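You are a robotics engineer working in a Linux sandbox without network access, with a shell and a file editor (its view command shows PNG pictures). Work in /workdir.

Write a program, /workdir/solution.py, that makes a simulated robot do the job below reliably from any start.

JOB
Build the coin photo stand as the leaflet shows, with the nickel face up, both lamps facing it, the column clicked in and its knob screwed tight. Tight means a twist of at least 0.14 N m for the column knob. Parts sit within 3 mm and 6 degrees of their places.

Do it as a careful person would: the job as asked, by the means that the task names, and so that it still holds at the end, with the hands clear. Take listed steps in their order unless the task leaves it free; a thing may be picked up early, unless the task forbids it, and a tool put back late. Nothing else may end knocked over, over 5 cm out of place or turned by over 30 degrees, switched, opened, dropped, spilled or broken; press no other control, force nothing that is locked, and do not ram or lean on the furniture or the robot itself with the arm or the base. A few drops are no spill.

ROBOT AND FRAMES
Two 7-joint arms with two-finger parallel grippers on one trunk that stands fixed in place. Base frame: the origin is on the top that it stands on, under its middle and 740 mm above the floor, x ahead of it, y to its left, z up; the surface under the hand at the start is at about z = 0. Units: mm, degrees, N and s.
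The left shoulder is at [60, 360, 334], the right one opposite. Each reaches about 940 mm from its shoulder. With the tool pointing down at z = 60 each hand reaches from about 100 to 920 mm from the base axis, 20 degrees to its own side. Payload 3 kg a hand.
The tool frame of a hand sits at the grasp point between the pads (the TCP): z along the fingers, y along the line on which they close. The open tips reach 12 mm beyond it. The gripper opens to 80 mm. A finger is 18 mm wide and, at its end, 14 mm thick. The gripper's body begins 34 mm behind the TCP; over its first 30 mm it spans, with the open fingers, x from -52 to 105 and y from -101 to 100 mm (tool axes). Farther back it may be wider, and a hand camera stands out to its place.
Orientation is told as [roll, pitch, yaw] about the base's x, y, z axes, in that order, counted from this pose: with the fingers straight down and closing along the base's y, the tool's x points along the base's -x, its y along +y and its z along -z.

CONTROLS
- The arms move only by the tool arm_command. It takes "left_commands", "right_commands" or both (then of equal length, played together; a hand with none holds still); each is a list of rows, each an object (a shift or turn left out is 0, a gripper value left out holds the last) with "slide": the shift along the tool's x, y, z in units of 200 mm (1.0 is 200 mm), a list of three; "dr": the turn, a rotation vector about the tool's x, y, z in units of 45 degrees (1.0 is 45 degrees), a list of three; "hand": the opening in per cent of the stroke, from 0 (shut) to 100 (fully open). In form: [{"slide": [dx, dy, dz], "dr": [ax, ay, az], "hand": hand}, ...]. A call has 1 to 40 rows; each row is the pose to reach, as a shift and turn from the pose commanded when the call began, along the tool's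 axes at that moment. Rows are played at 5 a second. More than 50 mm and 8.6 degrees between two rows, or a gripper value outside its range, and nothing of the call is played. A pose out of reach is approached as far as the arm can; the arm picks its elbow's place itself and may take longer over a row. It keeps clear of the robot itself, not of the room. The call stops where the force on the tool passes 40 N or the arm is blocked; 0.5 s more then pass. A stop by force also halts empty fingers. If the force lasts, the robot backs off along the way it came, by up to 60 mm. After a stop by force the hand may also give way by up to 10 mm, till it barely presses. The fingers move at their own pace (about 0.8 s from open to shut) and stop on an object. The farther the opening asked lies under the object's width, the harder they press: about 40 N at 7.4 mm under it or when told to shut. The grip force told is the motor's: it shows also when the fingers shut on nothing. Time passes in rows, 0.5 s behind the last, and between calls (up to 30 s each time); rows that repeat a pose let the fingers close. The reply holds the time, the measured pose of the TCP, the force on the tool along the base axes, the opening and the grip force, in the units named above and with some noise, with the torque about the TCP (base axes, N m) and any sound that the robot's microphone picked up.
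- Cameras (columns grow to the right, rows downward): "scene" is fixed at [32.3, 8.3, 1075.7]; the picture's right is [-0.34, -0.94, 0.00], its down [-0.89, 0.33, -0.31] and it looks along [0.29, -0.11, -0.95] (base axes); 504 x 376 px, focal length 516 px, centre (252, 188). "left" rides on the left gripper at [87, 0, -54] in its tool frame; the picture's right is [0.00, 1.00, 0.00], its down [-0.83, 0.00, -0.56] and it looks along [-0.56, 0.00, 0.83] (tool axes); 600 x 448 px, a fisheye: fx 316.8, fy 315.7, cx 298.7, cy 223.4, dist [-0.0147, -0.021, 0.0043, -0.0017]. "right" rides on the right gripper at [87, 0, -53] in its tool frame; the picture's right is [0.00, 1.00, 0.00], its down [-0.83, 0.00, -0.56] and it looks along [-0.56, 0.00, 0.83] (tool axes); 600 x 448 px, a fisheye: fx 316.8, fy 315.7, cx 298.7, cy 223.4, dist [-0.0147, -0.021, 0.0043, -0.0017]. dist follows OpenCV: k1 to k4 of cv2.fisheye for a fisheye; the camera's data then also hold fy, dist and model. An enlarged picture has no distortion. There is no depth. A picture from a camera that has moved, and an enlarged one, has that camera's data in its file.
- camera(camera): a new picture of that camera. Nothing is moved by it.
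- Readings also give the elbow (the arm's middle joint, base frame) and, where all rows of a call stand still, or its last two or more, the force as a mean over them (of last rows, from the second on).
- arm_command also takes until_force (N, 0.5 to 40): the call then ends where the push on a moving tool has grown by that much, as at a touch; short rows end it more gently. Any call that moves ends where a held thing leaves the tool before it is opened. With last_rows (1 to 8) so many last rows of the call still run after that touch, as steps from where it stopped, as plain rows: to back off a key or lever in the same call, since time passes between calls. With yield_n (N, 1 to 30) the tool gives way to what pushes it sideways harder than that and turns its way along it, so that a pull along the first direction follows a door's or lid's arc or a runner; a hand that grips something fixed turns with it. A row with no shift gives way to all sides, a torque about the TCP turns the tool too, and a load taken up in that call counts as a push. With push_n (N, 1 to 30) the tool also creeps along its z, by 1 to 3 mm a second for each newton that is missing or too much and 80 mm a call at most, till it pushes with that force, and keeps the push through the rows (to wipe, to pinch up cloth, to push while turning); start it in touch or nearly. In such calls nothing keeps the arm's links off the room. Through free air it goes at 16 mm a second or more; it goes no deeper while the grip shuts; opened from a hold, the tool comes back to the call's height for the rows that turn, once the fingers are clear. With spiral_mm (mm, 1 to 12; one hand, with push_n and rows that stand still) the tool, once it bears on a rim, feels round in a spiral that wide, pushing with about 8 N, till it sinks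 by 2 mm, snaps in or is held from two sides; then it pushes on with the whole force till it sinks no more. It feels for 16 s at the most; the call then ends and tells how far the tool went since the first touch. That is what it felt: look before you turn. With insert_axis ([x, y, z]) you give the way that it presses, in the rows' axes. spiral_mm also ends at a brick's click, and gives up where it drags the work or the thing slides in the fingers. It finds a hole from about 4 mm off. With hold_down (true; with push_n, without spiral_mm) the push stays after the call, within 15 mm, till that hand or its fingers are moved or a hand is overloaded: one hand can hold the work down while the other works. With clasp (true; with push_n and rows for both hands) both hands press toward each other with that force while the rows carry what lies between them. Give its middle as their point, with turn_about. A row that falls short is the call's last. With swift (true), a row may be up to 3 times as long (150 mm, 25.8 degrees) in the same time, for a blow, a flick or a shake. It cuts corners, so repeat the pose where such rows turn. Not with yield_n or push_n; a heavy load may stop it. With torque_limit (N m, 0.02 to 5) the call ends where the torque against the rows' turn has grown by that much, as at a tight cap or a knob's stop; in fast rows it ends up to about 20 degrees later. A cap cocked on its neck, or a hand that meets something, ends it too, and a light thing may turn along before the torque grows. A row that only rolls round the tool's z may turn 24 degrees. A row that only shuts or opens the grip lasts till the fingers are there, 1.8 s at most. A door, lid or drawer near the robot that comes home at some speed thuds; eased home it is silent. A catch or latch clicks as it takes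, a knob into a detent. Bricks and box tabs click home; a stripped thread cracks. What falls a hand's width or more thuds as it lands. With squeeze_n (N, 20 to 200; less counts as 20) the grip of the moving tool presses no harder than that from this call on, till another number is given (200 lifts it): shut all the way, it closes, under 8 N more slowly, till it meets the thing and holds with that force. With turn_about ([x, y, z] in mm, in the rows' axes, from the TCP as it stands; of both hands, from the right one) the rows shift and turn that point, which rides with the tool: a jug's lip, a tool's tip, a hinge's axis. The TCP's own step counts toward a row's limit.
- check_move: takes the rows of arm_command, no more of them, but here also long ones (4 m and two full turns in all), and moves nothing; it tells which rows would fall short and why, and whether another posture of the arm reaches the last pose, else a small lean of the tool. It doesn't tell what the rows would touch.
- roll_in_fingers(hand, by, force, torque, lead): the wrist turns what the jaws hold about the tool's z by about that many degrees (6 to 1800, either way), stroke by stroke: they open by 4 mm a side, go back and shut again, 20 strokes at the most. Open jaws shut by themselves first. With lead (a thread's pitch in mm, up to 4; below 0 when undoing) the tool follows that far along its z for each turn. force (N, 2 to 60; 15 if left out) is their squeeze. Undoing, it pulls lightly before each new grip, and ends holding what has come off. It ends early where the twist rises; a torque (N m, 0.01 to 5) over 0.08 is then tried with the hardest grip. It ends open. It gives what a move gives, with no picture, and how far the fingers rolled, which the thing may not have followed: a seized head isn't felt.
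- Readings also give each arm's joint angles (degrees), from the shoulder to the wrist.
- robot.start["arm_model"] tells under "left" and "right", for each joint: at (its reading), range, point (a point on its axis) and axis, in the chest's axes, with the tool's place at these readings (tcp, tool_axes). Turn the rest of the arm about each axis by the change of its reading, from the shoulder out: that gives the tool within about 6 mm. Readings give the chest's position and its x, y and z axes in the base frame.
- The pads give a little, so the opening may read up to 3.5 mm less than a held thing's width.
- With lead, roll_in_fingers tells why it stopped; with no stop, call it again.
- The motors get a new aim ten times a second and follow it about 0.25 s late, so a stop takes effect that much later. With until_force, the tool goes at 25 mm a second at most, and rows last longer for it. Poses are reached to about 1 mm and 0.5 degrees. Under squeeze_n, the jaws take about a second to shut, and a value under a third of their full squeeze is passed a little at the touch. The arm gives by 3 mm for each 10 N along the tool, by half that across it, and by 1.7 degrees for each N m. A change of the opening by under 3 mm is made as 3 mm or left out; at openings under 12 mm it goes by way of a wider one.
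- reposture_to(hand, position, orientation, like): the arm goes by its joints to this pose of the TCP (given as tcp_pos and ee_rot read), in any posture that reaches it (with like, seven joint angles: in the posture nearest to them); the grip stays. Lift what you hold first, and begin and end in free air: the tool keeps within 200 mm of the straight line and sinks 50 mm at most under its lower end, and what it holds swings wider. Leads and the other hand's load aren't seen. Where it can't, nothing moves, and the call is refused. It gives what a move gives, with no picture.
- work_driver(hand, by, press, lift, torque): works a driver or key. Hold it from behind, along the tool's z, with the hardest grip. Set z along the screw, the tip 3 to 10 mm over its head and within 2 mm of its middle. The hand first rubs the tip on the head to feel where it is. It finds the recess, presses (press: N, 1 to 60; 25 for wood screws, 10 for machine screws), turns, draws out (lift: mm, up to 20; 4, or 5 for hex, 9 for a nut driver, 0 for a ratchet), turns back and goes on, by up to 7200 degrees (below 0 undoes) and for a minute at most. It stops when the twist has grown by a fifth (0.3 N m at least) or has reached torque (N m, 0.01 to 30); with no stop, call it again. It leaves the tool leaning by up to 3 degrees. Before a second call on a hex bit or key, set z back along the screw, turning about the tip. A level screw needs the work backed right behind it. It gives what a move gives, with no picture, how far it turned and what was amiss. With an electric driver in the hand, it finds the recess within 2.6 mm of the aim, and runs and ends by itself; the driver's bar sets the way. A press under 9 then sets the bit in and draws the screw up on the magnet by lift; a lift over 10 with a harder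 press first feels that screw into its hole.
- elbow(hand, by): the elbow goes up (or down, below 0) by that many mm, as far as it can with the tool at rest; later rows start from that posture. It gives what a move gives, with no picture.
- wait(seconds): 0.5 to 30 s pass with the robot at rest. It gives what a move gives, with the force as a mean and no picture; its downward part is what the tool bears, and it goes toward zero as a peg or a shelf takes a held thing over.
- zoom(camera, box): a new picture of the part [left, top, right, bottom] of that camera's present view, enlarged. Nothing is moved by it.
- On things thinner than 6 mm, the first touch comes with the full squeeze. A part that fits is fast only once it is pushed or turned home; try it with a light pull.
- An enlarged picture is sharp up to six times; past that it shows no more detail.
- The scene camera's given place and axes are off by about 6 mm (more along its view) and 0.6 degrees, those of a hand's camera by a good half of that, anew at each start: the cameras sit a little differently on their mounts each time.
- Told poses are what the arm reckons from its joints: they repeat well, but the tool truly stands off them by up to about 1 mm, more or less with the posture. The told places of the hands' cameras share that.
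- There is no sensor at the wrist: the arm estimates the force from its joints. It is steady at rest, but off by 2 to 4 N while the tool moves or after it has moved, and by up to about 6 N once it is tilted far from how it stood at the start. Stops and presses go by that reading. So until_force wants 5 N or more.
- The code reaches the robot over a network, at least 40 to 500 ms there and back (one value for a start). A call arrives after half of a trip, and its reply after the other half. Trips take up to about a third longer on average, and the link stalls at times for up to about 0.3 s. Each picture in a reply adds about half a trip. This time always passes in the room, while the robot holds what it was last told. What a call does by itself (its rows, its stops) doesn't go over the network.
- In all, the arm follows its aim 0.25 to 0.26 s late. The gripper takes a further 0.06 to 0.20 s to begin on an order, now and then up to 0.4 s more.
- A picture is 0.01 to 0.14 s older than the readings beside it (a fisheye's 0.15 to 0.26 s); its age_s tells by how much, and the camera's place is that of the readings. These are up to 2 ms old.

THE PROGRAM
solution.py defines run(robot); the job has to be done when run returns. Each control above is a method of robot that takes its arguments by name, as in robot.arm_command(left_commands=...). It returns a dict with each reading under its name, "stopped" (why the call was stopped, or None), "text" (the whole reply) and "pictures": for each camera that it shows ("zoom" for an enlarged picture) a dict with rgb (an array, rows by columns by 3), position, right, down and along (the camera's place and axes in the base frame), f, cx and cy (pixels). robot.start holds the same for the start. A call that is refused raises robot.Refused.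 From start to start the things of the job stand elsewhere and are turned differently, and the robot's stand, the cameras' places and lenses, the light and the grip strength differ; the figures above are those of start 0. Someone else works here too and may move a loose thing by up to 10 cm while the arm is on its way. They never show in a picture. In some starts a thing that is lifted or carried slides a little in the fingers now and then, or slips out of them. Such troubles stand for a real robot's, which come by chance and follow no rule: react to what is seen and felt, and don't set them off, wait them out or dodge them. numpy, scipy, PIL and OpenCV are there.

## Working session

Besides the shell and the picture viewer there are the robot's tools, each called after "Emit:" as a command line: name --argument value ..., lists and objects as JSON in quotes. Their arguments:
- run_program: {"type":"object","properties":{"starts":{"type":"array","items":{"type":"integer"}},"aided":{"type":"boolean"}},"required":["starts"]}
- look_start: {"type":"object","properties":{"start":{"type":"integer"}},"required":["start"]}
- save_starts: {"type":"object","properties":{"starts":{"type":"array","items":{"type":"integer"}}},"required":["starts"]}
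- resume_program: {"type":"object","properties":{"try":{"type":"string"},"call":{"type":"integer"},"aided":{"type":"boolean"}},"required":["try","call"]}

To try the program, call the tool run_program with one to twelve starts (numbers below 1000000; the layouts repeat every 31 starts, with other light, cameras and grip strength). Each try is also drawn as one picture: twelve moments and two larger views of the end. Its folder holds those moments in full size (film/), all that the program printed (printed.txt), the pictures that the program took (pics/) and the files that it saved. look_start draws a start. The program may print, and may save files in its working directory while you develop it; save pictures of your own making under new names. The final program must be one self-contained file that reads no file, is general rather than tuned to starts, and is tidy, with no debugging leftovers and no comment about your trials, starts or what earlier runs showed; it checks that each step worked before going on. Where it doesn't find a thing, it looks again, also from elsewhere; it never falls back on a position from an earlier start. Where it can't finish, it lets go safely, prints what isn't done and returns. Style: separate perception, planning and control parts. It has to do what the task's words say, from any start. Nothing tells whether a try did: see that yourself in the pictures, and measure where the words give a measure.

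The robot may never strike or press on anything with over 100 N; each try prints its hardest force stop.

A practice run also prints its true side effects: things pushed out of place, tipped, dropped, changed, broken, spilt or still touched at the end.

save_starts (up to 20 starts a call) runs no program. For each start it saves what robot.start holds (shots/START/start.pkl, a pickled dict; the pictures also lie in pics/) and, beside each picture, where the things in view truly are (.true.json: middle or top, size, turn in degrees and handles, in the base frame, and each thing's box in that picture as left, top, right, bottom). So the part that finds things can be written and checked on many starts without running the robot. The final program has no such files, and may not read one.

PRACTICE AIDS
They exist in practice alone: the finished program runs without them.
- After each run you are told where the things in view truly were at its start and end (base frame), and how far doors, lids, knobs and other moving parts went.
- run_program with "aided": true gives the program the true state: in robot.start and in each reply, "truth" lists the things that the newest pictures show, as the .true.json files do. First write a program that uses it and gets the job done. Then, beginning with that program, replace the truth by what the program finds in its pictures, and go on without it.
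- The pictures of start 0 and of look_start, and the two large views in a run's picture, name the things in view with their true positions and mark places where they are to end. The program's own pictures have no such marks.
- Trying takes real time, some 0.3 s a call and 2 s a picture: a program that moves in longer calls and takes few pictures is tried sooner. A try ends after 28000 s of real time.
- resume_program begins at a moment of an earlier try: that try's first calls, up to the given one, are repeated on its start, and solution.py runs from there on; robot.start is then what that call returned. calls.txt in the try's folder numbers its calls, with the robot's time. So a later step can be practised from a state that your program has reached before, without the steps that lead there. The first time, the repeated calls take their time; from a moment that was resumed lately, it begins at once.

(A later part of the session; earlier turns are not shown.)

View /workdir/runs/002_start1/pics/000_scene.png

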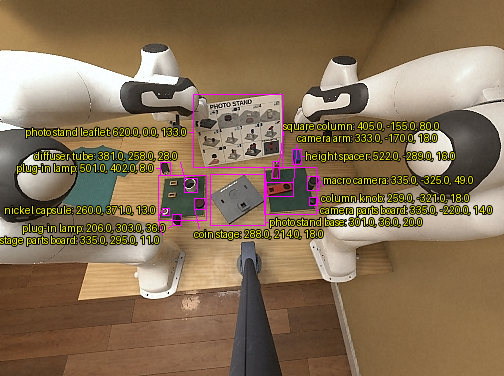

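```bash
cd /workdir; mkdir -p dev; cat > dev/ov.py <<'E'
import pickle, json, numpy as np, cv2,sys
ims=[]
for s in range(16):
    d=pickle.load(open(f'shots/{s}/start.pkl','rb'))
    p=d['pictures']['scene']
    print(s,{a:(np.round(b,2).tolist() if a!='rgb' and a!='model' else None) for a,b in p.items() if a in('position','along','f','dist','fy')},p['rgb'].shape, d['left_tcp_pos'],d['right_tcp_pos'],d['chest position'], d['pictures']['left']['rgb'].shape, d['pictures']['left']['f'], list(d['pictures']))
    im=p['rgb'][:,:,::-1].copy(); im=cv2.resize(im,(504,376)); cv2.putText(im,str(s),(5,20),0,0.8,(0,255,255),2); ims.append(im)
for k in range(2):
    cv2.imwrite(f'dev/ov{k}.png',np.vstack([np.hstack(ims[k*8+r*3:min(k*8+r*3+3,k*8+8)]+([np.zeros_like(ims[0])] if r==2 else [])) for r in range(3)]))
E
python3 dev/ov.py
python3 - <<'E'
import json
for s in range(16):
    T={}
    print('---',s)
    for t in json.load(open(f'/workdir/shots/{s}/pics/000_scene.true.json'))['things']:
        print('  %-20s'%t['name'],t['centre'],t['size'],t['yaw'],t['tilt'],t['foot_top_z'],{k:v for k,v in t.items() if k not in('name','centre','size','yaw','tilt','foot_top_z','box')} or '')
E
```

```text
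0 {'position': [32.3, 8.3, 1075.7], 'along': [0.29, -0.11, -0.95], 'f': 516.5} (376, 504, 3) [633.2, 93.8, 259.3] [584.1, -374.5, 265.0] [-0.0, -0.0, 333.8] (448, 600, 3) 316.8 ['scene', 'right', 'left']
1 {'position': [-94.3, -5.6, 888.1], 'along': [0.45, -0.04, -0.89], 'f': 198.2} (376, 504, 3) [516.6, 214.9, 288.8] [487.6, -321.5, 251.8] [-0.1, -0.1, 333.9] (448, 600, 3) 316.8 ['scene', 'right', 'left']
2 {'position': [6.8, -168.1, 1002.3], 'along': [0.31, 0.2, -0.93], 'f': 400.6} (376, 504, 3) [507.8, 224.5, 302.8] [512.9, -222.3, 327.9] [-0.0, -0.1, 333.9] (448, 600, 3) 316.8 ['scene', 'right', 'left']
3 {'position': [58.5, 29.6, 1116.3], 'along': [0.27, -0.16, -0.95], 'f': 455.7} (376, 504, 3) [615.5, -39.3, 264.6] [365.6, -475.4, 288.9] [-0.2, 0.0, 333.9] (448, 600, 3) 316.8 ['scene', 'right', 'left']
4 {'position': [-69.4, 310.4, 881.4], 'along': [0.39, -0.41, -0.83], 'f': 344.8} (376, 504, 3) [617.8, -10.3, 287.3] [494.9, -489.8, 275.5] [-0.0, -0.1, 333.9] (448, 600, 3) 316.8 ['scene', 'right', 'left']
5 {'position': [-98.3, 7.2, 884.8], 'along': [0.41, 0.05, -0.91], 'f': 255.8} (376, 504, 3) [503.1, 327.1, 320.9] [564.1, -147.1, 255.2] [-0.1, -0.0, 334.1] (448, 600, 3) 316.8 ['scene', 'right', 'left']
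6 {'position': [-65.2, 265.4, 915.1], 'along': [0.38, -0.41, -0.83], 'f': 395.0} (376, 504, 3) [615.8, -57.2, 267.0] [387.6, -432.1, 264.7] [0.1, -0.0, 334.1] (448, 600, 3) 316.8 ['scene', 'right', 'left']
7 {'position': [20.7, 678.1, 736.3], 'along': [0.38, -0.62, -0.69], 'f': 382.6} (376, 504, 3) [506.8, 269.0, 335.8] [568.9, -178.0, 296.6] [0.0, -0.1, 334.1] (448, 600, 3) 316.8 ['scene', 'right', 'left']
8 {'position': [-42.6, -30.2, 1028.9], 'along': [0.31, 0.03, -0.95], 'f': 370.4} (376, 504, 3) [582.1, 336.0, 246.0] [561.2, -190.5, 316.5] [-0.2, -0.1, 334.1] (448, 600, 3) 316.8 ['scene', 'right', 'left']
9 {'position': [13.5, -37.7, 1049.4], 'along': [0.32, 0.1, -0.94], 'f': 487.9} (376, 504, 3) [483.6, 258.3, 329.5] [514.9, -187.1, 251.4] [0.0, -0.1, 334.0] (448, 600, 3) 316.8 ['scene', 'right', 'left']
10 {'position': [-25.7, -91.2, 1035.0], 'along': [0.33, -0.01, -0.94], 'f': 457.5} (376, 504, 3) [558.2, -40.5, 352.3] [424.1, -519.4, 355.5] [0.1, -0.1, 334.0] (448, 600, 3) 316.8 ['scene', 'right', 'left']
11 {'position': [-94.5, -4.9, 887.8], 'along': [0.45, -0.03, -0.89], 'f': 191.3} (376, 504, 3) [556.1, 65.8, 265.3] [482.9, -388.3, 311.6] [0.1, 0.0, 334.0] (448, 600, 3) 316.8 ['scene', 'right', 'left']
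12 {'position': [104.8, 717.1, 708.5], 'along': [0.3, -0.69, -0.66], 'f': 457.5} (376, 504, 3) [596.7, 67.2, 288.5] [533.9, -436.0, 342.6] [-0.0, -0.0, 333.7] (448, 600, 3) 316.8 ['scene', 'right', 'left']
13 {'position': [-149.6, -71.8, 1310.1], 'along': [0.38, 0.05, -0.92], 'f': 516.5} (376, 504, 3) [568.8, 251.2, 322.5] [520.7, -287.4, 321.2] [0.0, -0.1, 334.1] (448, 600, 3) 316.8 ['scene', 'right', 'left']
14 {'position': [-585.5, 1614.3, 1441.7], 'along': [0.41, -0.68, -0.61], 'f': 516.5} (376, 504, 3) [530.9, 177.6, 276.1] [571.5, -172.4, 319.0] [0.0, -0.1, 334.0] (448, 600, 3) 316.8 ['scene', 'right', 'left']
15 {'position': [106.7, 13.3, 1065.0], 'along': [0.23, 0.02, -0.97], 'f': 429.7} (376, 504, 3) [548.3, 295.6, 273.3] [588.3, -198.1, 323.9] [-0.0, -0.1, 334.0] (448, 600, 3) 316.8 ['scene', 'right', 'left']
--- 0
  photo stand base     [362.0, -76.0, 20.0] [200.0, 170.0, 40.0] -87.0 0 [0.0, 40.0] 
  coin stage           [228.0, 153.0, 18.0] [48.0, 48.0, 20.0] 175.0 0 [8.0, 28.0] 
  nickel capsule       [299.0, 314.0, 9.0] [30.0, 30.0, 10.0] -93.0 17 [0.0, 18.0] 
  diffuser tube        [404.0, 166.0, 28.0] [56.0, 56.0, 40.0] -100.0 0 [8.0, 48.0] 
  plug-in lamp         [228.0, 292.0, 44.0] [36.0, 16.0, 72.0] 4.0 0 [8.0, 80.0] 
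  plug-in lamp         [493.0, 266.0, 18.0] [36.0, 16.0, 72.0] -126.0 90 [0.0, 36.0] 
  height spacer        [431.0, -261.0, 46.0] [32.0, 32.0, 75.0] -142.0 0 [8.0, 83.0] 
  camera arm           [238.0, -264.0, 18.0] [44.0, 120.0, 20.0] -75.0 0 [8.0, 28.0] 
  macro camera         [326.0, -432.0, 49.0] [40.0, 40.0, 81.0] 90.0 0 [8.0, 89.0] 
  square column        [386.0, -262.0, 80.0] [20.0, 20.0, 143.0] -89.0 0 [8.0, 151.0] 
  column knob          [258.0, -388.0, 18.0] [34.0, 34.0, 20.0] -123.0 0 [8.0, 28.0] 
  photo stand leaflet  [609.0, 52.0, 133.0] [420.0, 193.0, 265.0] -98.0 0 [0.0, 265.0] 
  camera parts board   [318.0, -329.0, 14.0] [220.0, 240.0, 28.0] -89.0 0 [0.0, 28.0] 
  stage parts board    [335.0, 195.0, 11.0] [210.0, 220.0, 22.0] -90.0 0 [0.0, 23.0] 
--- 1
  photo stand base     [301.0, 36.0, 20.0] [200.0, 170.0, 40.0] 121.0 0 [0.0, 40.0] 
  coin stage           [288.0, 214.0, 18.0] [48.0, 48.0, 20.0] 144.0 0 [8.0, 28.0] 
  nickel capsule       [260.0, 371.0, 13.0] [30.0, 30.0, 10.0] -147.0 0 [8.0, 18.0] 
  diffuser tube        [381.0, 258.0, 28.0] [56.0, 56.0, 40.0] 14.0 0 [8.0, 48.0] 
  plug-in lamp         [206.0, 303.0, 36.0] [36.0, 16.0, 72.0] 176.0 0 [0.0, 72.0] 
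  plug-in lamp         [501.0, 402.0, 8.0] [36.0, 16.0, 72.0] 110.0 90 [0.0, 16.0] 
  height spacer        [522.0, -289.0, 16.0] [32.0, 32.0, 75.0] -90.0 90 [0.0, 32.0] 
  camera arm           [333.0, -170.0, 18.0] [44.0, 120.0, 20.0] 9.0 0 [8.0, 28.0] 
  macro camera         [335.0, -325.0, 49.0] [40.0, 40.0, 81.0] 41.0 0 [8.0, 89.0] 
  square column        [405.0, -155.0, 80.0] [20.0, 20.0, 143.0] -90.0 0 [8.0, 151.0] 
  column knob          [259.0, -321.0, 18.0] [34.0, 34.0, 20.0] -178.0 0 [8.0, 28.0] 
  camera parts board   [335.0, -220.0, 14.0] [220.0, 240.0, 28.0] -90.0 0 [0.0, 28.0] 
  photo stand leaflet  [620.0, 0.0, 133.0] [420.0, 193.0, 265.0] -83.0 0 [0.0, 265.0] 
  stage parts board    [335.0, 295.0, 11.0] [210.0, 220.0, 22.0] -90.0 0 [0.0, 23.0] 
--- 2
  photo stand base     [318.0, 35.0, 20.0] [200.0, 170.0, 40.0] 38.0 0 [0.0, 40.0] 
  coin stage           [286.0, 270.0, 18.0] [48.0, 48.0, 20.0] -85.0 0 [8.0, 28.0] 
  nickel capsule       [231.0, 353.0, 13.0] [30.0, 30.0, 10.0] 71.0 0 [8.0, 18.0] 
  diffuser tube        [353.0, 241.0, 28.0] [56.0, 56.0, 40.0] 89.0 0 [8.0, 48.0] 
  plug-in lamp         [233.0, 470.0, 18.0] [36.0, 16.0, 72.0] 178.0 90 [0.0, 36.0] 
  plug-in lamp         [440.0, 408.0, 36.0] [36.0, 16.0, 72.0] -179.0 0 [0.0, 72.0] 
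  height spacer        [273.0, -168.0, 46.0] [32.0, 32.0, 75.0] -157.0 0 [8.0, 83.0] 
  camera arm           [327.0, -201.0, 18.0] [44.0, 120.0, 20.0] -2.0 0 [8.0, 28.0] 
  macro camera         [349.0, -301.0, 49.0] [40.0, 40.0, 81.0] -1.0 0 [8.0, 89.0] 
  square column        [404.0, -169.0, 80.0] [20.0, 20.0, 143.0] -92.0 0 [8.0, 151.0] 
  column knob          [219.0, -227.0, 18.0] [34.0, 34.0, 20.0] -116.0 0 [8.0, 28.0] 
  photo stand leaflet  [573.0, -17.0, 133.0] [420.0, 193.0, 265.0] -89.0 0 [0.0, 265.0] 
  stage parts board    [335.0, 295.0, 11.0] [210.0, 220.0, 22.0] -90.0 0 [0.0, 23.0] 
  camera parts board   [331.0, -231.0, 14.0] [220.0, 240.0, 28.0] -92.0 0 [0.0, 28.0] 
--- 3
  photo stand base     [290.0, -156.0, 20.0] [200.0, 170.0, 40.0] 94.0 0 [0.0, 40.0] 
  coin stage           [303.0, 33.0, 18.0] [48.0, 48.0, 20.0] 150.0 0 [8.0, 28.0] 
  nickel capsule       [207.0, 229.0, 5.0] [30.0, 30.0, 10.0] -112.0 0 [0.0, 10.0] 
  diffuser tube        [402.0, 49.0, 28.0] [56.0, 56.0, 40.0] -63.0 0 [8.0, 48.0] 
  plug-in lamp         [311.0, 183.0, 44.0] [36.0, 16.0, 72.0] -84.0 0 [8.0, 80.0] 
  plug-in lamp         [508.0, 175.0, 18.0] [36.0, 16.0, 72.0] 176.0 90 [0.0, 36.0] 
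  height spacer        [320.0, -522.0, 46.0] [32.0, 32.0, 75.0] 28.0 0 [8.0, 83.0] 
  camera arm           [320.0, -328.0, 18.0] [44.0, 120.0, 20.0] -124.0 0 [8.0, 28.0] 
  macro camera         [514.0, -430.0, 19.0] [40.0, 40.0, 81.0] 115.0 85 [-8.0, 46.0] 
  square column        [405.0, -355.0, 80.0] [20.0, 20.0, 143.0] -90.0 0 [8.0, 151.0] 
  column knob          [232.0, -497.0, 18.0] [34.0, 34.0, 20.0] -12.0 0 [8.0, 28.0] 
  photo stand leaflet  [616.0, -95.0, 133.0] [420.0, 193.0, 265.0] -101.0 0 [0.0, 265.0] 
  camera parts board   [335.0, -420.0, 14.0] [220.0, 240.0, 28.0] -90.0 0 [0.0, 28.0] 
  stage parts board    [335.0, 95.0, 11.0] [210.0, 220.0, 22.0] -90.0 0 [0.0, 23.0] 
--- 4
  photo stand base     [365.0, -139.0, 20.0] [200.0, 170.0, 40.0] -95.0 0 [0.0, 40.0] 
  coin stage           [275.0, 40.0, 18.0] [48.0, 48.0, 20.0] -90.0 0 [8.0, 28.0] 
  nickel capsule       [202.0, 227.0, 5.0] [30.0, 30.0, 10.0] -147.0 0 [0.0, 10.0] 
  diffuser tube        [350.0, 24.0, 28.0] [56.0, 56.0, 40.0] -146.0 0 [8.0, 48.0] 
  plug-in lamp         [339.0, 258.0, 8.0] [36.0, 16.0, 72.0] -40.0 90 [0.0, 16.0] 
  plug-in lamp         [427.0, 147.0, 44.0] [36.0, 16.0, 72.0] -178.0 1 [8.0, 81.0] 
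  height spacer        [264.0, -316.0, 46.0] [32.0, 32.0, 75.0] -173.0 0 [8.0, 83.0] 
  camera arm           [205.0, -335.0, 16.0] [44.0, 120.0, 20.0] 4.0 14 [0.0, 32.0] 
  macro camera         [355.0, -445.0, 49.0] [40.0, 40.0, 81.0] 6.0 0 [8.0, 89.0] 
  square column        [405.0, -355.0, 80.0] [20.0, 20.0, 143.0] -90.0 0 [8.0, 151.0] 
  column knob          [284.0, -510.0, 18.0] [34.0, 34.0, 20.0] -13.0 0 [8.0, 28.0] 
  photo stand leaflet  [612.0, -205.0, 133.0] [420.0, 193.0, 265.0] -78.0 0 [0.0, 265.0] 
  camera parts board   [335.0, -420.0, 14.0] [220.0, 240.0, 28.0] -90.0 0 [0.0, 28.0] 
  stage parts board    [335.0, 95.0, 11.0] [210.0, 220.0, 22.0] -90.0 0 [0.0, 23.0] 
--- 5
  photo stand base     [378.0, 44.0, 20.0] [200.0, 170.0, 40.0] -92.0 0 [0.0, 40.0] 
  coin stage           [268.0, 280.0, 18.0] [48.0, 48.0, 20.0] 84.0 0 [8.0, 28.0] 
  nickel capsule       [261.0, 438.0, 5.0] [30.0, 30.0, 10.0] 32.0 0 [0.0, 10.0] 
  diffuser tube        [343.0, 261.0, 28.0] [56.0, 56.0, 40.0] -19.0 0 [8.0, 48.0] 
  plug-in lamp         [227.0, 356.0, 44.0] [36.0, 16.0, 72.0] -53.0 0 [8.0, 80.0] 
  plug-in lamp         [440.0, 283.0, 44.0] [36.0, 16.0, 72.0] -83.0 0 [8.0, 80.0] 
  height spacer        [326.0, -133.0, 46.0] [32.0, 32.0, 75.0] 0.0 0 [8.0, 83.0] 
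  camera arm           [214.0, -140.0, 18.0] [44.0, 120.0, 20.0] -89.0 0 [8.0, 28.0] 
  macro camera         [523.0, -325.0, 19.0] [40.0, 40.0, 81.0] 118.0 85 [-8.0, 46.0] 
  square column        [406.0, -155.0, 80.0] [20.0, 20.0, 143.0] -90.0 0 [8.0, 151.0] 
  column knob          [156.0, -246.0, 10.0] [34.0, 34.0, 20.0] -58.0 0 [0.0, 20.0] 
  photo stand leaflet  [583.0, 75.0, 133.0] [420.0, 193.0, 265.0] -90.0 0 [0.0, 265.0] 
  camera parts board   [336.0, -220.0, 14.0] [220.0, 240.0, 28.0] -90.0 0 [0.0, 28.0] 
  stage parts board    [335.0, 295.0, 11.0] [210.0, 220.0, 22.0] -90.0 0 [0.0, 23.0] 
--- 6
  photo stand base     [304.0, -153.0, 20.0] [200.0, 170.0, 40.0] 160.0 0 [0.0, 40.0] 
  coin stage           [250.0, 12.0, 18.0] [48.0, 48.0, 20.0] -44.0 0 [8.0, 28.0] 
  nickel capsule       [221.0, 149.0, 11.0] [30.0, 30.0, 10.0] -37.0 31 [-3.0, 26.0] 
  diffuser tube        [349.0, 87.0, 28.0] [56.0, 56.0, 40.0] 140.0 0 [8.0, 48.0] 
  plug-in lamp         [277.0, 240.0, 36.0] [36.0, 16.0, 72.0] -146.0 0 [0.0, 72.0] 
  plug-in lamp         [518.0, 132.0, 18.0] [36.0, 16.0, 72.0] 151.0 90 [0.0, 36.0] 
  height spacer        [455.0, -278.0, 16.0] [32.0, 32.0, 75.0] -46.0 90 [0.0, 32.0] 
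  camera arm           [297.0, -354.0, 18.0] [44.0, 120.0, 20.0] 60.0 0 [8.0, 28.0] 
  macro camera         [329.0, -500.0, 49.0] [40.0, 40.0, 81.0] 20.0 0 [8.0, 89.0] 
  square column        [412.0, -375.0, 80.0] [20.0, 20.0, 143.0] -93.0 0 [8.0, 151.0] 
  column knob          [211.0, -479.0, 17.0] [34.0, 34.0, 20.0] 62.0 26 [-3.0, 36.0] 
  photo stand leaflet  [627.0, -149.0, 133.0] [420.0, 193.0, 265.0] -77.0 0 [0.0, 265.0] 
  camera parts board   [339.0, -437.0, 14.0] [220.0, 240.0, 28.0] -93.0 0 [0.0, 28.0] 
  stage parts board    [335.0, 95.0, 11.0] [210.0, 220.0, 22.0] -90.0 0 [0.0, 23.0] 
--- 7
  photo stand base     [309.0, 40.0, 20.0] [200.0, 170.0, 40.0] 25.0 0 [0.0, 40.0] 
  coin stage           [275.0, 240.0, 18.0] [48.0, 48.0, 20.0] -90.0 0 [8.0, 28.0] 
  nickel capsule       [253.0, 357.0, 13.0] [30.0, 30.0, 10.0] 145.0 0 [8.0, 18.0] 
  diffuser tube        [385.0, 240.0, 28.0] [56.0, 56.0, 40.0] -90.0 0 [8.0, 48.0] 
  plug-in lamp         [229.0, 409.0, 36.0] [36.0, 16.0, 72.0] 8.0 0 [0.0, 72.0] 
  plug-in lamp         [405.0, 389.0, 44.0] [36.0, 16.0, 72.0] 170.0 0 [8.0, 80.0] 
  height spacer        [443.0, -253.0, 46.0] [32.0, 32.0, 75.0] 65.0 0 [8.0, 83.0] 
  camera arm           [249.0, -151.0, 18.0] [44.0, 120.0, 20.0] 62.0 0 [8.0, 28.0] 
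  macro camera         [308.0, -295.0, 49.0] [40.0, 40.0, 81.0] -116.0 0 [8.0, 89.0] 
  square column        [405.0, -155.0, 80.0] [20.0, 20.0, 143.0] -90.0 0 [8.0, 151.0] 
  column knob          [218.0, -270.0, 18.0] [34.0, 34.0, 20.0] -158.0 0 [8.0, 28.0] 
  photo stand leaflet  [619.0, -4.0, 133.0] [420.0, 193.0, 265.0] -93.0 0 [0.0, 265.0] 
  stage parts board    [335.0, 295.0, 11.0] [210.0, 220.0, 22.0] -90.0 0 [0.0, 23.0] 
  camera parts board   [335.0, -220.0, 14.0] [220.0, 240.0, 28.0] -90.0 0 [0.0, 28.0] 
--- 8
  photo stand base     [320.0, 67.0, 20.0] [200.0, 170.0, 40.0] -175.0 0 [0.0, 40.0] 
  coin stage           [236.0, 221.0, 18.0] [48.0, 48.0, 20.0] 59.0 0 [8.0, 28.0] 
  nickel capsule       [243.0, 315.0, 13.0] [30.0, 30.0, 10.0] 45.0 0 [8.0, 18.0] 
  diffuser tube        [356.0, 277.0, 28.0] [56.0, 56.0, 40.0] -169.0 0 [8.0, 48.0] 
  plug-in lamp         [261.0, 419.0, 36.0] [36.0, 16.0, 72.0] 3.0 0 [0.0, 72.0] 
  plug-in lamp         [310.0, 192.0, 44.0] [36.0, 16.0, 72.0] 154.0 0 [8.0, 80.0] 
  height spacer        [160.0, -81.0, 38.0] [32.0, 32.0, 75.0] 180.0 0 [0.0, 75.0] 
  camera arm           [318.0, -130.0, 18.0] [44.0, 120.0, 20.0] 177.0 0 [8.0, 28.0] 
  macro camera         [349.0, -308.0, 49.0] [40.0, 40.0, 81.0] 60.0 0 [8.0, 89.0] 
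  square column        [405.0, -155.0, 80.0] [20.0, 20.0, 143.0] -90.0 0 [8.0, 151.0] 
  column knob          [242.0, -308.0, 18.0] [34.0, 34.0, 20.0] -14.0 0 [8.0, 28.0] 
  photo stand leaflet  [628.0, 51.0, 133.0] [420.0, 193.0, 265.0] -83.0 0 [0.0, 265.0] 
  stage parts board    [335.0, 295.0, 11.0] [210.0, 220.0, 22.0] -90.0 0 [0.0, 23.0] 
  camera parts board   [335.0, -220.0, 14.0] [220.0, 240.0, 28.0] -90.0 0 [0.0, 28.0] 
--- 9
  photo stand base     [356.0, 47.0, 20.0] [200.0, 170.0, 40.0] 72.0 0 [0.0, 40.0] 
  coin stage           [278.0, 264.0, 18.0] [48.0, 48.0, 20.0] -48.0 0 [8.0, 28.0] 
  nickel capsule       [217.0, 383.0, 10.0] [30.0, 30.0, 10.0] 44.0 22 [-3.0, 23.0] 
  diffuser tube        [363.0, 246.0, 28.0] [56.0, 56.0, 40.0] -173.0 0 [8.0, 48.0] 
  plug-in lamp         [319.0, 453.0, 8.0] [36.0, 16.0, 72.0] -161.0 90 [0.0, 16.0] 
  plug-in lamp         [382.0, 367.0, 44.0] [36.0, 16.0, 72.0] -10.0 1 [8.0, 81.0] 
  height spacer        [499.0, -232.0, 16.0] [32.0, 32.0, 75.0] 16.0 90 [0.0, 32.0] 
  camera arm           [330.0, -190.0, 18.0] [44.0, 120.0, 20.0] 0.0 0 [8.0, 28.0] 
  macro camera         [408.0, -319.0, 49.0] [40.0, 40.0, 81.0] 11.0 0 [8.0, 89.0] 
  square column        [405.0, -155.0, 80.0] [20.0, 20.0, 143.0] -90.0 0 [8.0, 151.0] 
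  column knob          [232.0, -242.0, 18.0] [34.0, 34.0, 20.0] -2.0 0 [8.0, 28.0] 
  photo stand leaflet  [622.0, 2.0, 133.0] [420.0, 193.0, 265.0] -82.0 0 [0.0, 265.0] 
  camera parts board   [335.0, -220.0, 14.0] [220.0, 240.0, 28.0] -90.0 0 [0.0, 28.0] 
  stage parts board    [335.0, 295.0, 11.0] [210.0, 220.0, 22.0] -90.0 0 [0.0, 23.0] 
--- 10
  photo stand base     [273.0, -163.0, 20.0] [200.0, 170.0, 40.0] -85.0 0 [0.0, 40.0] 
  coin stage           [246.0, 70.0, 18.0] [48.0, 48.0, 20.0] -54.0 0 [8.0, 28.0] 
  nickel capsule       [320.0, 230.0, 5.0] [30.0, 30.0, 10.0] -79.0 0 [0.0, 10.0] 
  diffuser tube        [347.0, 33.0, 28.0] [56.0, 56.0, 40.0] 79.0 0 [8.0, 48.0] 
  plug-in lamp         [208.0, 196.0, 36.0] [36.0, 16.0, 72.0] -10.0 0 [0.0, 72.0] 
  plug-in lamp         [506.0, 140.0, 8.0] [36.0, 16.0, 72.0] -109.0 90 [0.0, 16.0] 
  height spacer        [504.0, -442.0, 16.0] [32.0, 32.0, 75.0] 0.0 90 [0.0, 32.0] 
  camera arm           [321.0, -426.0, 18.0] [44.0, 120.0, 20.0] 11.0 0 [8.0, 28.0] 
  macro camera         [354.0, -534.0, 49.0] [40.0, 40.0, 81.0] 122.0 0 [8.0, 89.0] 
  square column        [388.0, -377.0, 80.0] [20.0, 20.0, 143.0] -79.0 0 [8.0, 151.0] 
  column knob          [225.0, -525.0, 18.0] [34.0, 34.0, 20.0] -96.0 0 [8.0, 28.0] 
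  photo stand leaflet  [624.0, -150.0, 133.0] [420.0, 193.0, 265.0] -94.0 0 [0.0, 265.0] 
  camera parts board   [332.0, -455.0, 14.0] [220.0, 240.0, 28.0] -79.0 0 [0.0, 28.0] 
  stage parts board    [335.0, 95.0, 11.0] [210.0, 220.0, 22.0] -90.0 0 [0.0, 23.0] 
--- 11
  photo stand base     [324.0, -67.0, 20.0] [200.0, 170.0, 40.0] -161.0 0 [0.0, 40.0] 
  coin stage           [306.0, 128.0, 18.0] [48.0, 48.0, 20.0] -177.0 0 [8.0, 28.0] 
  nickel capsule       [294.0, 289.0, 13.0] [30.0, 30.0, 10.0] -174.0 0 [8.0, 18.0] 
  diffuser tube        [385.0, 140.0, 28.0] [56.0, 56.0, 40.0] -90.0 0 [8.0, 48.0] 
  plug-in lamp         [219.0, 332.0, 36.0] [36.0, 16.0, 72.0] -104.0 0 [0.0, 72.0] 
  plug-in lamp         [392.0, 359.0, 18.0] [36.0, 16.0, 72.0] 97.0 90 [0.0, 36.0] 
  height spacer        [400.0, -379.0, 46.0] [32.0, 32.0, 75.0] -76.0 0 [8.0, 83.0] 
  camera arm           [271.0, -280.0, 18.0] [44.0, 120.0, 20.0] -74.0 0 [8.0, 28.0] 
  macro camera         [332.0, -423.0, 49.0] [40.0, 40.0, 81.0] 47.0 0 [8.0, 89.0] 
  square column        [403.0, -253.0, 80.0] [20.0, 20.0, 143.0] -91.0 0 [8.0, 151.0] 
  column knob          [235.0, -418.0, 18.0] [34.0, 34.0, 20.0] 80.0 0 [8.0, 28.0] 
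  photo stand leaflet  [611.0, -95.0, 133.0] [420.0, 193.0, 265.0] -89.0 0 [0.0, 265.0] 
  camera parts board   [331.0, -317.0, 14.0] [220.0, 240.0, 28.0] -91.0 0 [0.0, 28.0] 
  stage parts board    [335.0, 195.0, 11.0] [210.0, 220.0, 22.0] -90.0 0 [0.0, 23.0] 
--- 12
  photo stand base     [365.0, -56.0, 20.0] [200.0, 170.0, 40.0] -93.0 0 [0.0, 40.0] 
  coin stage           [239.0, 131.0, 18.0] [48.0, 48.0, 20.0] 44.0 0 [8.0, 28.0] 
  nickel capsule       [239.0, 308.0, 10.0] [30.0, 30.0, 10.0] -71.0 23 [-2.0, 22.0] 
  diffuser tube        [330.0, 121.0, 28.0] [56.0, 56.0, 40.0] -67.0 0 [8.0, 48.0] 
  plug-in lamp         [308.0, 219.0, 44.0] [36.0, 16.0, 72.0] -126.0 0 [8.0, 80.0] 
  plug-in lamp         [419.0, 212.0, 44.0] [36.0, 16.0, 72.0] -146.0 0 [8.0, 80.0] 
  height spacer        [279.0, -455.0, 16.0] [32.0, 32.0, 75.0] 61.0 90 [0.0, 32.0] 
  camera arm           [342.0, -305.0, 18.0] [44.0, 120.0, 20.0] 15.0 0 [8.0, 28.0] 
  macro camera         [254.0, -275.0, 49.0] [40.0, 40.0, 81.0] -3.0 0 [8.0, 89.0] 
  square column        [405.0, -230.0, 80.0] [20.0, 20.0, 143.0] -88.0 0 [8.0, 151.0] 
  column knob          [253.0, -351.0, 18.0] [34.0, 34.0, 20.0] 114.0 0 [8.0, 28.0] 
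  photo stand leaflet  [609.0, -109.0, 133.0] [420.0, 193.0, 265.0] -99.0 0 [0.0, 265.0] 
  stage parts board    [335.0, 195.0, 11.0] [210.0, 220.0, 22.0] -90.0 0 [0.0, 23.0] 
  camera parts board   [337.0, -298.0, 14.0] [220.0, 240.0, 28.0] -88.0 0 [0.0, 28.0] 
--- 13
  photo stand base     [354.0, 28.0, 20.0] [200.0, 170.0, 40.0] 82.0 0 [0.0, 40.0] 
  coin stage           [229.0, 267.0, 18.0] [48.0, 48.0, 20.0] 84.0 0 [8.0, 28.0] 
  nickel capsule       [306.0, 313.0, 13.0] [30.0, 30.0, 10.0] 146.0 0 [8.0, 18.0] 
  diffuser tube        [343.0, 246.0, 28.0] [56.0, 56.0, 40.0] 11.0 0 [8.0, 48.0] 
  plug-in lamp         [332.0, 372.0, 44.0] [36.0, 16.0, 72.0] 106.0 0 [8.0, 80.0] 
  plug-in lamp         [401.0, 367.0, 44.0] [36.0, 16.0, 72.0] 72.0 1 [8.0, 81.0] 
  height spacer        [313.0, -325.0, 46.0] [32.0, 32.0, 75.0] -70.0 0 [8.0, 83.0] 
  camera arm           [330.0, -190.0, 18.0] [44.0, 120.0, 20.0] 0.0 0 [8.0, 28.0] 
  macro camera         [424.0, -277.0, 49.0] [40.0, 40.0, 81.0] -89.0 0 [8.0, 89.0] 
  square column        [405.0, -155.0, 80.0] [20.0, 20.0, 143.0] -90.0 0 [8.0, 151.0] 
  column knob          [183.0, -245.0, 10.0] [34.0, 34.0, 20.0] 85.0 0 [0.0, 20.0] 
  photo stand leaflet  [584.0, 155.0, 133.0] [420.0, 193.0, 265.0] -94.0 0 [0.0, 265.0] 
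  camera parts board   [335.0, -220.0, 14.0] [220.0, 240.0, 28.0] -90.0 0 [0.0, 28.0] 
  stage parts board    [329.0, 284.0, 11.0] [210.0, 220.0, 22.0] -89.0 0 [0.0, 23.0] 
--- 14
  photo stand base     [373.0, 33.0, 20.0] [200.0, 170.0, 40.0] 92.0 0 [0.0, 40.0] 
  coin stage           [296.0, 255.0, 18.0] [48.0, 48.0, 20.0] 56.0 0 [8.0, 28.0] 
  nickel capsule       [233.0, 429.0, 5.0] [30.0, 30.0, 10.0] 75.0 0 [0.0, 10.0] 
  diffuser tube        [396.0, 225.0, 28.0] [56.0, 56.0, 40.0] 43.0 0 [8.0, 48.0] 
  plug-in lamp         [340.0, 379.0, 44.0] [36.0, 16.0, 72.0] 176.0 0 [8.0, 80.0] 
  plug-in lamp         [434.0, 387.0, 44.0] [36.0, 16.0, 72.0] -12.0 0 [8.0, 80.0] 
  height spacer        [509.0, -205.0, 16.0] [32.0, 32.0, 75.0] -47.0 90 [0.0, 32.0] 
  camera arm           [233.0, -140.0, 18.0] [44.0, 120.0, 20.0] -95.0 0 [8.0, 28.0] 
  macro camera         [339.0, -409.0, 19.0] [40.0, 40.0, 81.0] 150.0 85 [-8.0, 46.0] 
  square column        [405.0, -155.0, 80.0] [20.0, 20.0, 143.0] -90.0 0 [8.0, 151.0] 
  column knob          [249.0, -292.0, 18.0] [34.0, 34.0, 20.0] -56.0 0 [8.0, 28.0] 
  photo stand leaflet  [612.0, 109.0, 133.0] [420.0, 193.0, 265.0] -90.0 0 [0.0, 265.0] 
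  stage parts board    [335.0, 295.0, 11.0] [210.0, 220.0, 22.0] -90.0 0 [0.0, 23.0] 
  camera parts board   [335.0, -220.0, 14.0] [220.0, 240.0, 28.0] -90.0 0 [0.0, 28.0] 
--- 15
  photo stand base     [381.0, 64.0, 20.0] [200.0, 170.0, 40.0] -87.0 0 [0.0, 40.0] 
  coin stage           [291.0, 278.0, 18.0] [48.0, 48.0, 20.0] 94.0 0 [8.0, 28.0] 
  nickel capsule       [263.0, 399.0, 13.0] [30.0, 30.0, 10.0] 9.0 0 [8.0, 18.0] 
  diffuser tube        [370.0, 259.0, 28.0] [56.0, 56.0, 40.0] 52.0 0 [8.0, 48.0] 
  plug-in lamp         [309.0, 347.0, 44.0] [36.0, 16.0, 72.0] -119.0 0 [8.0, 80.0] 
  plug-in lamp         [168.0, 182.0, 8.0] [36.0, 16.0, 72.0] 131.0 90 [0.0, 16.0] 
  height spacer        [320.0, -372.0, 16.0] [32.0, 32.0, 75.0] -168.0 90 [0.0, 32.0] 
  camera arm           [233.0, -131.0, 18.0] [44.0, 120.0, 20.0] -128.0 0 [8.0, 28.0] 
  macro camera         [373.0, -287.0, 49.0] [40.0, 40.0, 81.0] -61.0 0 [8.0, 89.0] 
  square column        [407.0, -145.0, 80.0] [20.0, 20.0, 143.0] -86.0 0 [8.0, 151.0] 
  column knob          [213.0, -249.0, 15.0] [34.0, 34.0, 20.0] -38.0 20 [-2.0, 33.0] 
  photo stand leaflet  [627.0, 35.0, 133.0] [420.0, 193.0, 265.0] -79.0 0 [0.0, 265.0] 
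  stage parts board    [334.0, 297.0, 11.0] [210.0, 220.0, 22.0] -89.0 0 [0.0, 23.0] 
  camera parts board   [341.0, -215.0, 14.0] [220.0, 240.0, 28.0] -86.0 0 [0.0, 28.0] 
```

View /workdir/dev/ov0.png

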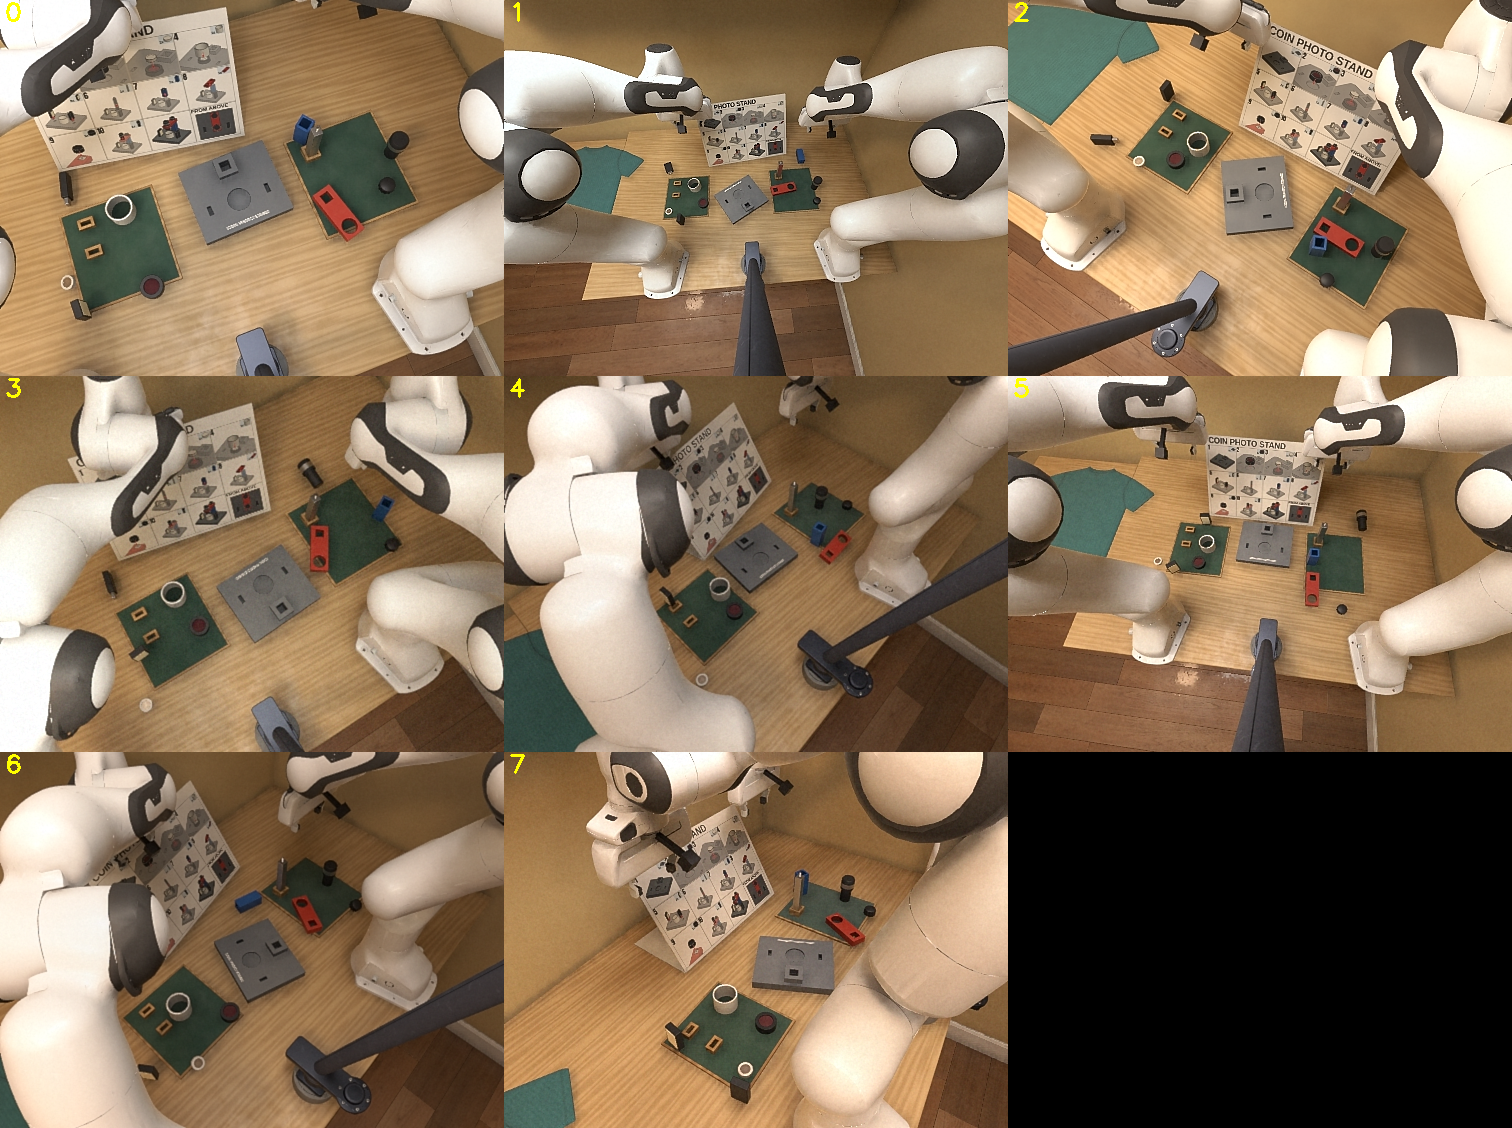

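View /workdir/dev/ov1.png

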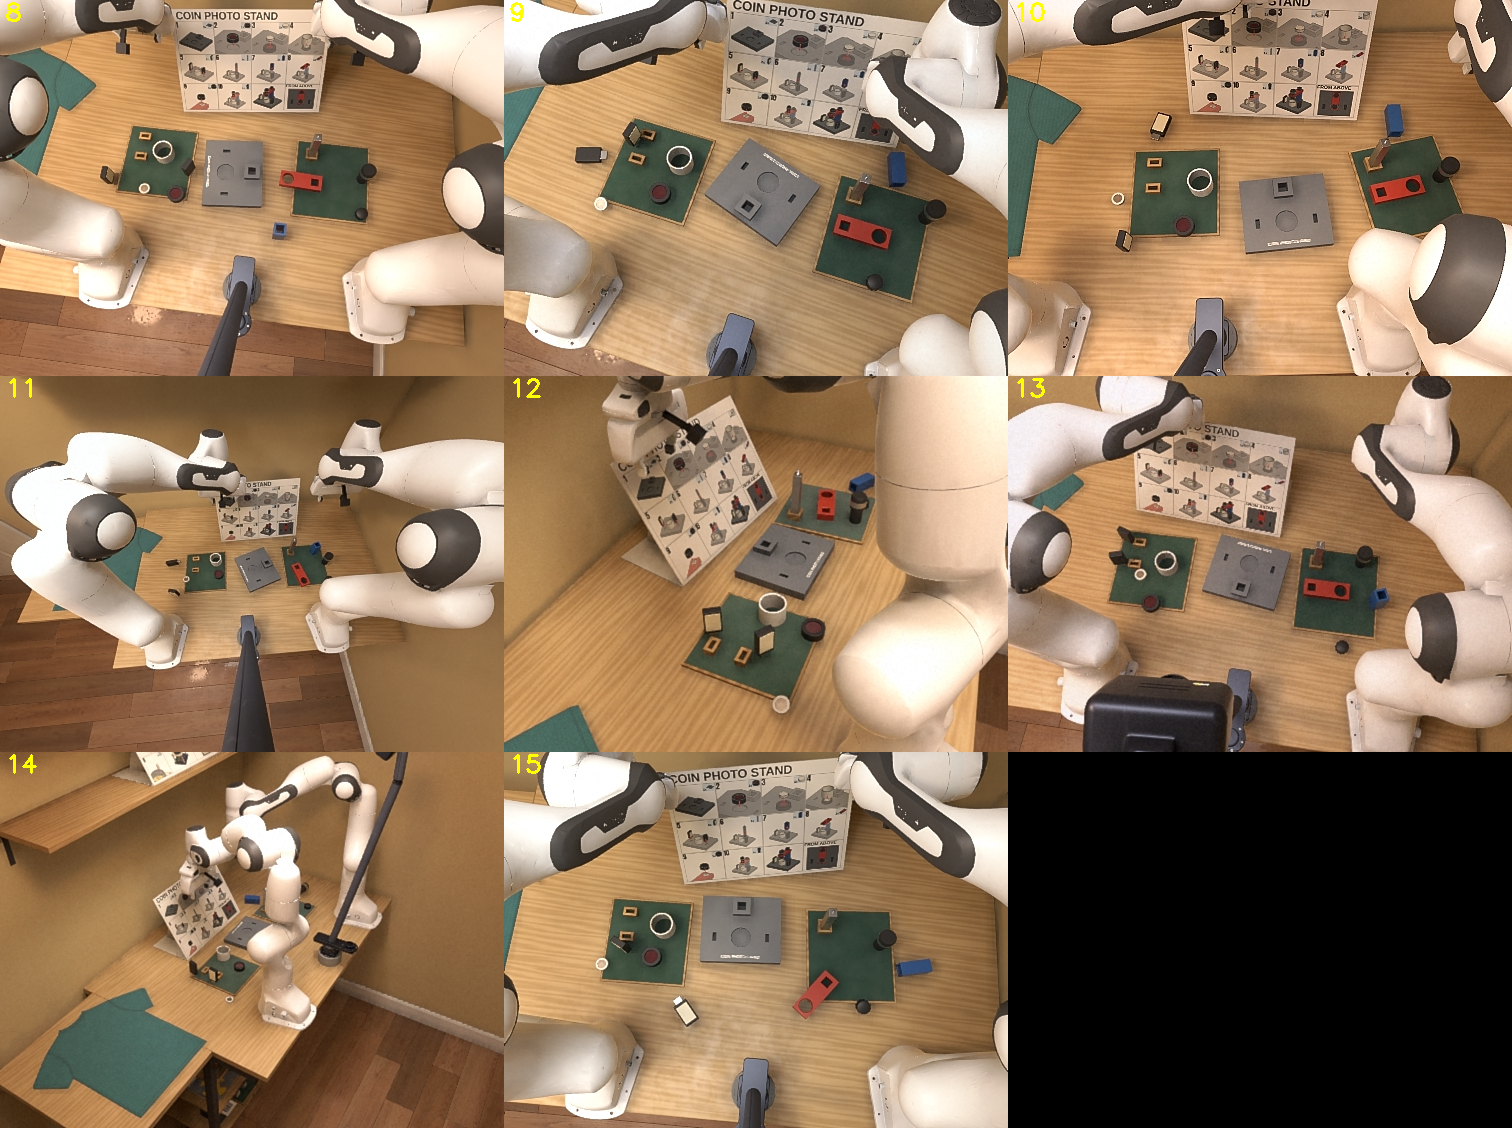

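```bash
cd /workdir; cat > solution.py <<'E'
import numpy as np
from PIL import Image
def run(robot):
    def z(name,cam,box):
        r=robot.zoom(camera=cam,box=box)
        p=r['pictures']['zoom']
        print(name,{k:(v if k!='rgb' else v.shape) for k,v in p.items()})
    r=robot.arm_command(left_commands=[{"slide":[0,0.2*i,0]} for i in range(1,4)],right_commands=[{"slide":[0,-0.2*i,0]} for i in range(1,4)])
    print(r['text']); print(r.keys(), r['pictures'].keys())
    z('all','scene',[160,0,360,140])
    for y in (15,55,90):
        for x in (165,255):
            z('p','scene',[x,y,x+95,y+50])
    z('b','scene',[190,135,290,220])
    z('b','scene',[85,135,195,240])
    z('b','scene',[285,145,435,275])
E
```

```text
(no output)
```

Emit:
run_program --starts '[15]' --aided true

```text
start 15: the program ran to its end; ended at 3 s after 11 calls; force stops 0; side effects: none; picture: runs/003_start15/film.png
truly, at the start (base frame, mm): photo stand base middle [381.0, 64.0, 20.0], turned -87.0 degrees; coin stage middle [291.0, 278.0, 18.0], turned 94.0 degrees; nickel capsule middle [263.0, 399.0, 13.0], turned 9.0 degrees; diffuser tube middle [370.0, 259.0, 28.0], turned 52.0 degrees; plug-in lamp middle [309.0, 347.0, 44.0], turned -119.0 degrees; plug-in lamp middle [168.0, 182.0, 8.0], turned 131.0 degrees; height spacer middle [320.0, -372.0, 16.0], turned -168.0 degrees; camera arm middle [233.0, -131.0, 18.0], turned -128.0 degrees; macro camera middle [373.0, -287.0, 49.0], turned -61.0 degrees; square column middle [407.0, -145.0, 80.0], turned -86.0 degrees; column knob middle [213.0, -249.0, 15.0], turned -38.0 degrees; photo stand leaflet middle [627.0, 35.0, 133.0], turned -79.0 degrees; stage parts board middle [334.0, 297.0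, 11.0], turned -89.0 degrees; camera parts board middle [341.0, -215.0, 14.0], turned -86.0 degrees
truly, at the end (base frame, mm): photo stand base middle [381.0, 64.0, 20.0], turned -87.0 degrees; coin stage middle [291.0, 278.0, 18.0], turned 94.0 degrees; nickel capsule middle [263.0, 399.0, 13.0], turned 9.0 degrees; diffuser tube middle [370.0, 259.0, 28.0], turned 52.0 degrees; plug-in lamp middle [309.0, 347.0, 44.0], turned -119.0 degrees; plug-in lamp middle [168.0, 182.0, 8.0], turned 131.0 degrees; height spacer middle [320.0, -372.0, 16.0], turned -168.0 degrees; camera arm middle [233.0, -131.0, 18.0], turned -128.0 degrees; macro camera middle [373.0, -287.0, 49.0], turned -61.0 degrees; square column middle [407.0, -145.0, 80.0], turned -86.0 degrees; column knob middle [213.0, -249.0, 15.0], turned -38.0 degrees; stage parts board middle [334.0, 297.0, 11.0], turned -89.0 degrees; camera parts board middle [341.0, -215.0, 14.0], turned -86.0 degrees; photo stand leaflet middle [627.0, 35.0, 133.0], turned -79.0 degrees
]), 'down': array([-0.9698, -0.0746, -0.2324]), 'along': array([ 0.2317,  0.0178, -0.9726]), 'f': 1082.8, 'cx': 231.8, 'cy': 473.8, 'age_s': 0.097, 'rgb': (376, 504, 3)}
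p {'position': array([ 106.7,   13.3, 1065. ]), 'right': array([ 0.0767, -0.9971,  0.    ]), 'down': array([-0.9698, -0.0746, -0.2324]), 'along': array([ 0.2317,  0.0178, -0.9726]), 'f': 2279.5, 'cx': 461.6, 'cy': 973.2, 'age_s': 0.077, 'rgb': (376, 504, 3)}
p {'position': array([ 106.7,   13.3, 1065. ]), 'right': array([ 0.0767, -0.9971,  0.    ]), 'down': array([-0.9698, -0.0746, -0.2324]), 'along': array([ 0.2317,  0.0178, -0.9726]), 'f': 2279.5, 'cx': -15.9, 'cy': 973.2, 'age_s': 0.115, 'rgb': (376, 504, 3)}
p {'position': array([ 106.7,   13.3, 1065. ]), 'right': array([ 0.0767, -0.9971,  0.    ]), 'down': array([-0.9698, -0.0746, -0.2324]), 'along': array([ 0.2317,  0.0178, -0.9726]), 'f': 2279.5, 'cx': 461.6, 'cy': 761.0, 'age_s': 0.075, 'rgb': (376, 504, 3)}
p {'position': array([ 106.7,   13.3, 1065. ]), 'right': array([ 0.0767, -0.9971,  0.    ]), 'down': array([-0.9698, -0.0746, -0.2324]), 'along': array([ 0.2317,  0.0178, -0.9726]), 'f': 2279.5, 'cx': -15.9, 'cy': 761.0, 'age_s': 0.056, 'rgb': (376, 504, 3)}
p {'position': array([ 106.7,   13.3, 1065. ]), 'right': array([ 0.0767, -0.9971,  0.    ]), 'down': array([-0.9698, -0.0746, -0.2324]), 'along': array([ 0.2317,  0.0178, -0.9726]), 'f': 2279.5, 'cx': 461.6, 'cy': 575.3, 'age_s': 0.093, 'rgb': (376, 504, 3)}
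p {'position': array([ 106.7,   13.3, 1065. ]), 'right': array([ 0.0767, -0.9971,  0.    ]), 'down': array([-0.9698, -0.0746, -0.2324]), 'along': array([ 0.2317,  0.0178, -0.9726]), 'f': 2279.5, 'cx': -15.9, 'cy': 575.3, 'age_s': 0.063, 'rgb': (376, 504, 3)}
b {'position': array([ 106.7,   13.3, 1065. ]), 'right': array([ 0.0767, -0.9971,  0.    ]), 'down': array([-0.9698, -0.0746, -0.2324]), 'along': array([ 0.2317,  0.0178, -0.9726]), 'f': 1900.7, 'cx': 305.1, 'cy': 234.4, 'age_s': 0.09, 'rgb': (376, 504, 3)}
b {'position': array([ 106.7,   13.3, 1065. ]), 'right': array([ 0.0767, -0.9971,  0.    ]), 'down': array([-0.9698, -0.0746, -0.2324]), 'along': array([ 0.2317,  0.0178, -0.9726]), 'f': 1538.6, 'cx': 653.1, 'cy': 189.8, 'age_s': 0.117, 'rgb': (376, 504, 3)}
b {'position': array([ 106.7,   13.3, 1065. ]), 'right': array([ 0.0767, -0.9971,  0.    ]), 'down': array([-0.9698, -0.0746, -0.2324]), 'along': array([ 0.2317,  0.0178, -0.9726]), 'f': 1242.7, 'cx': -60.4, 'cy': 124.4, 'age_s': 0.118, 'rgb': (376, 504, 3)}
```

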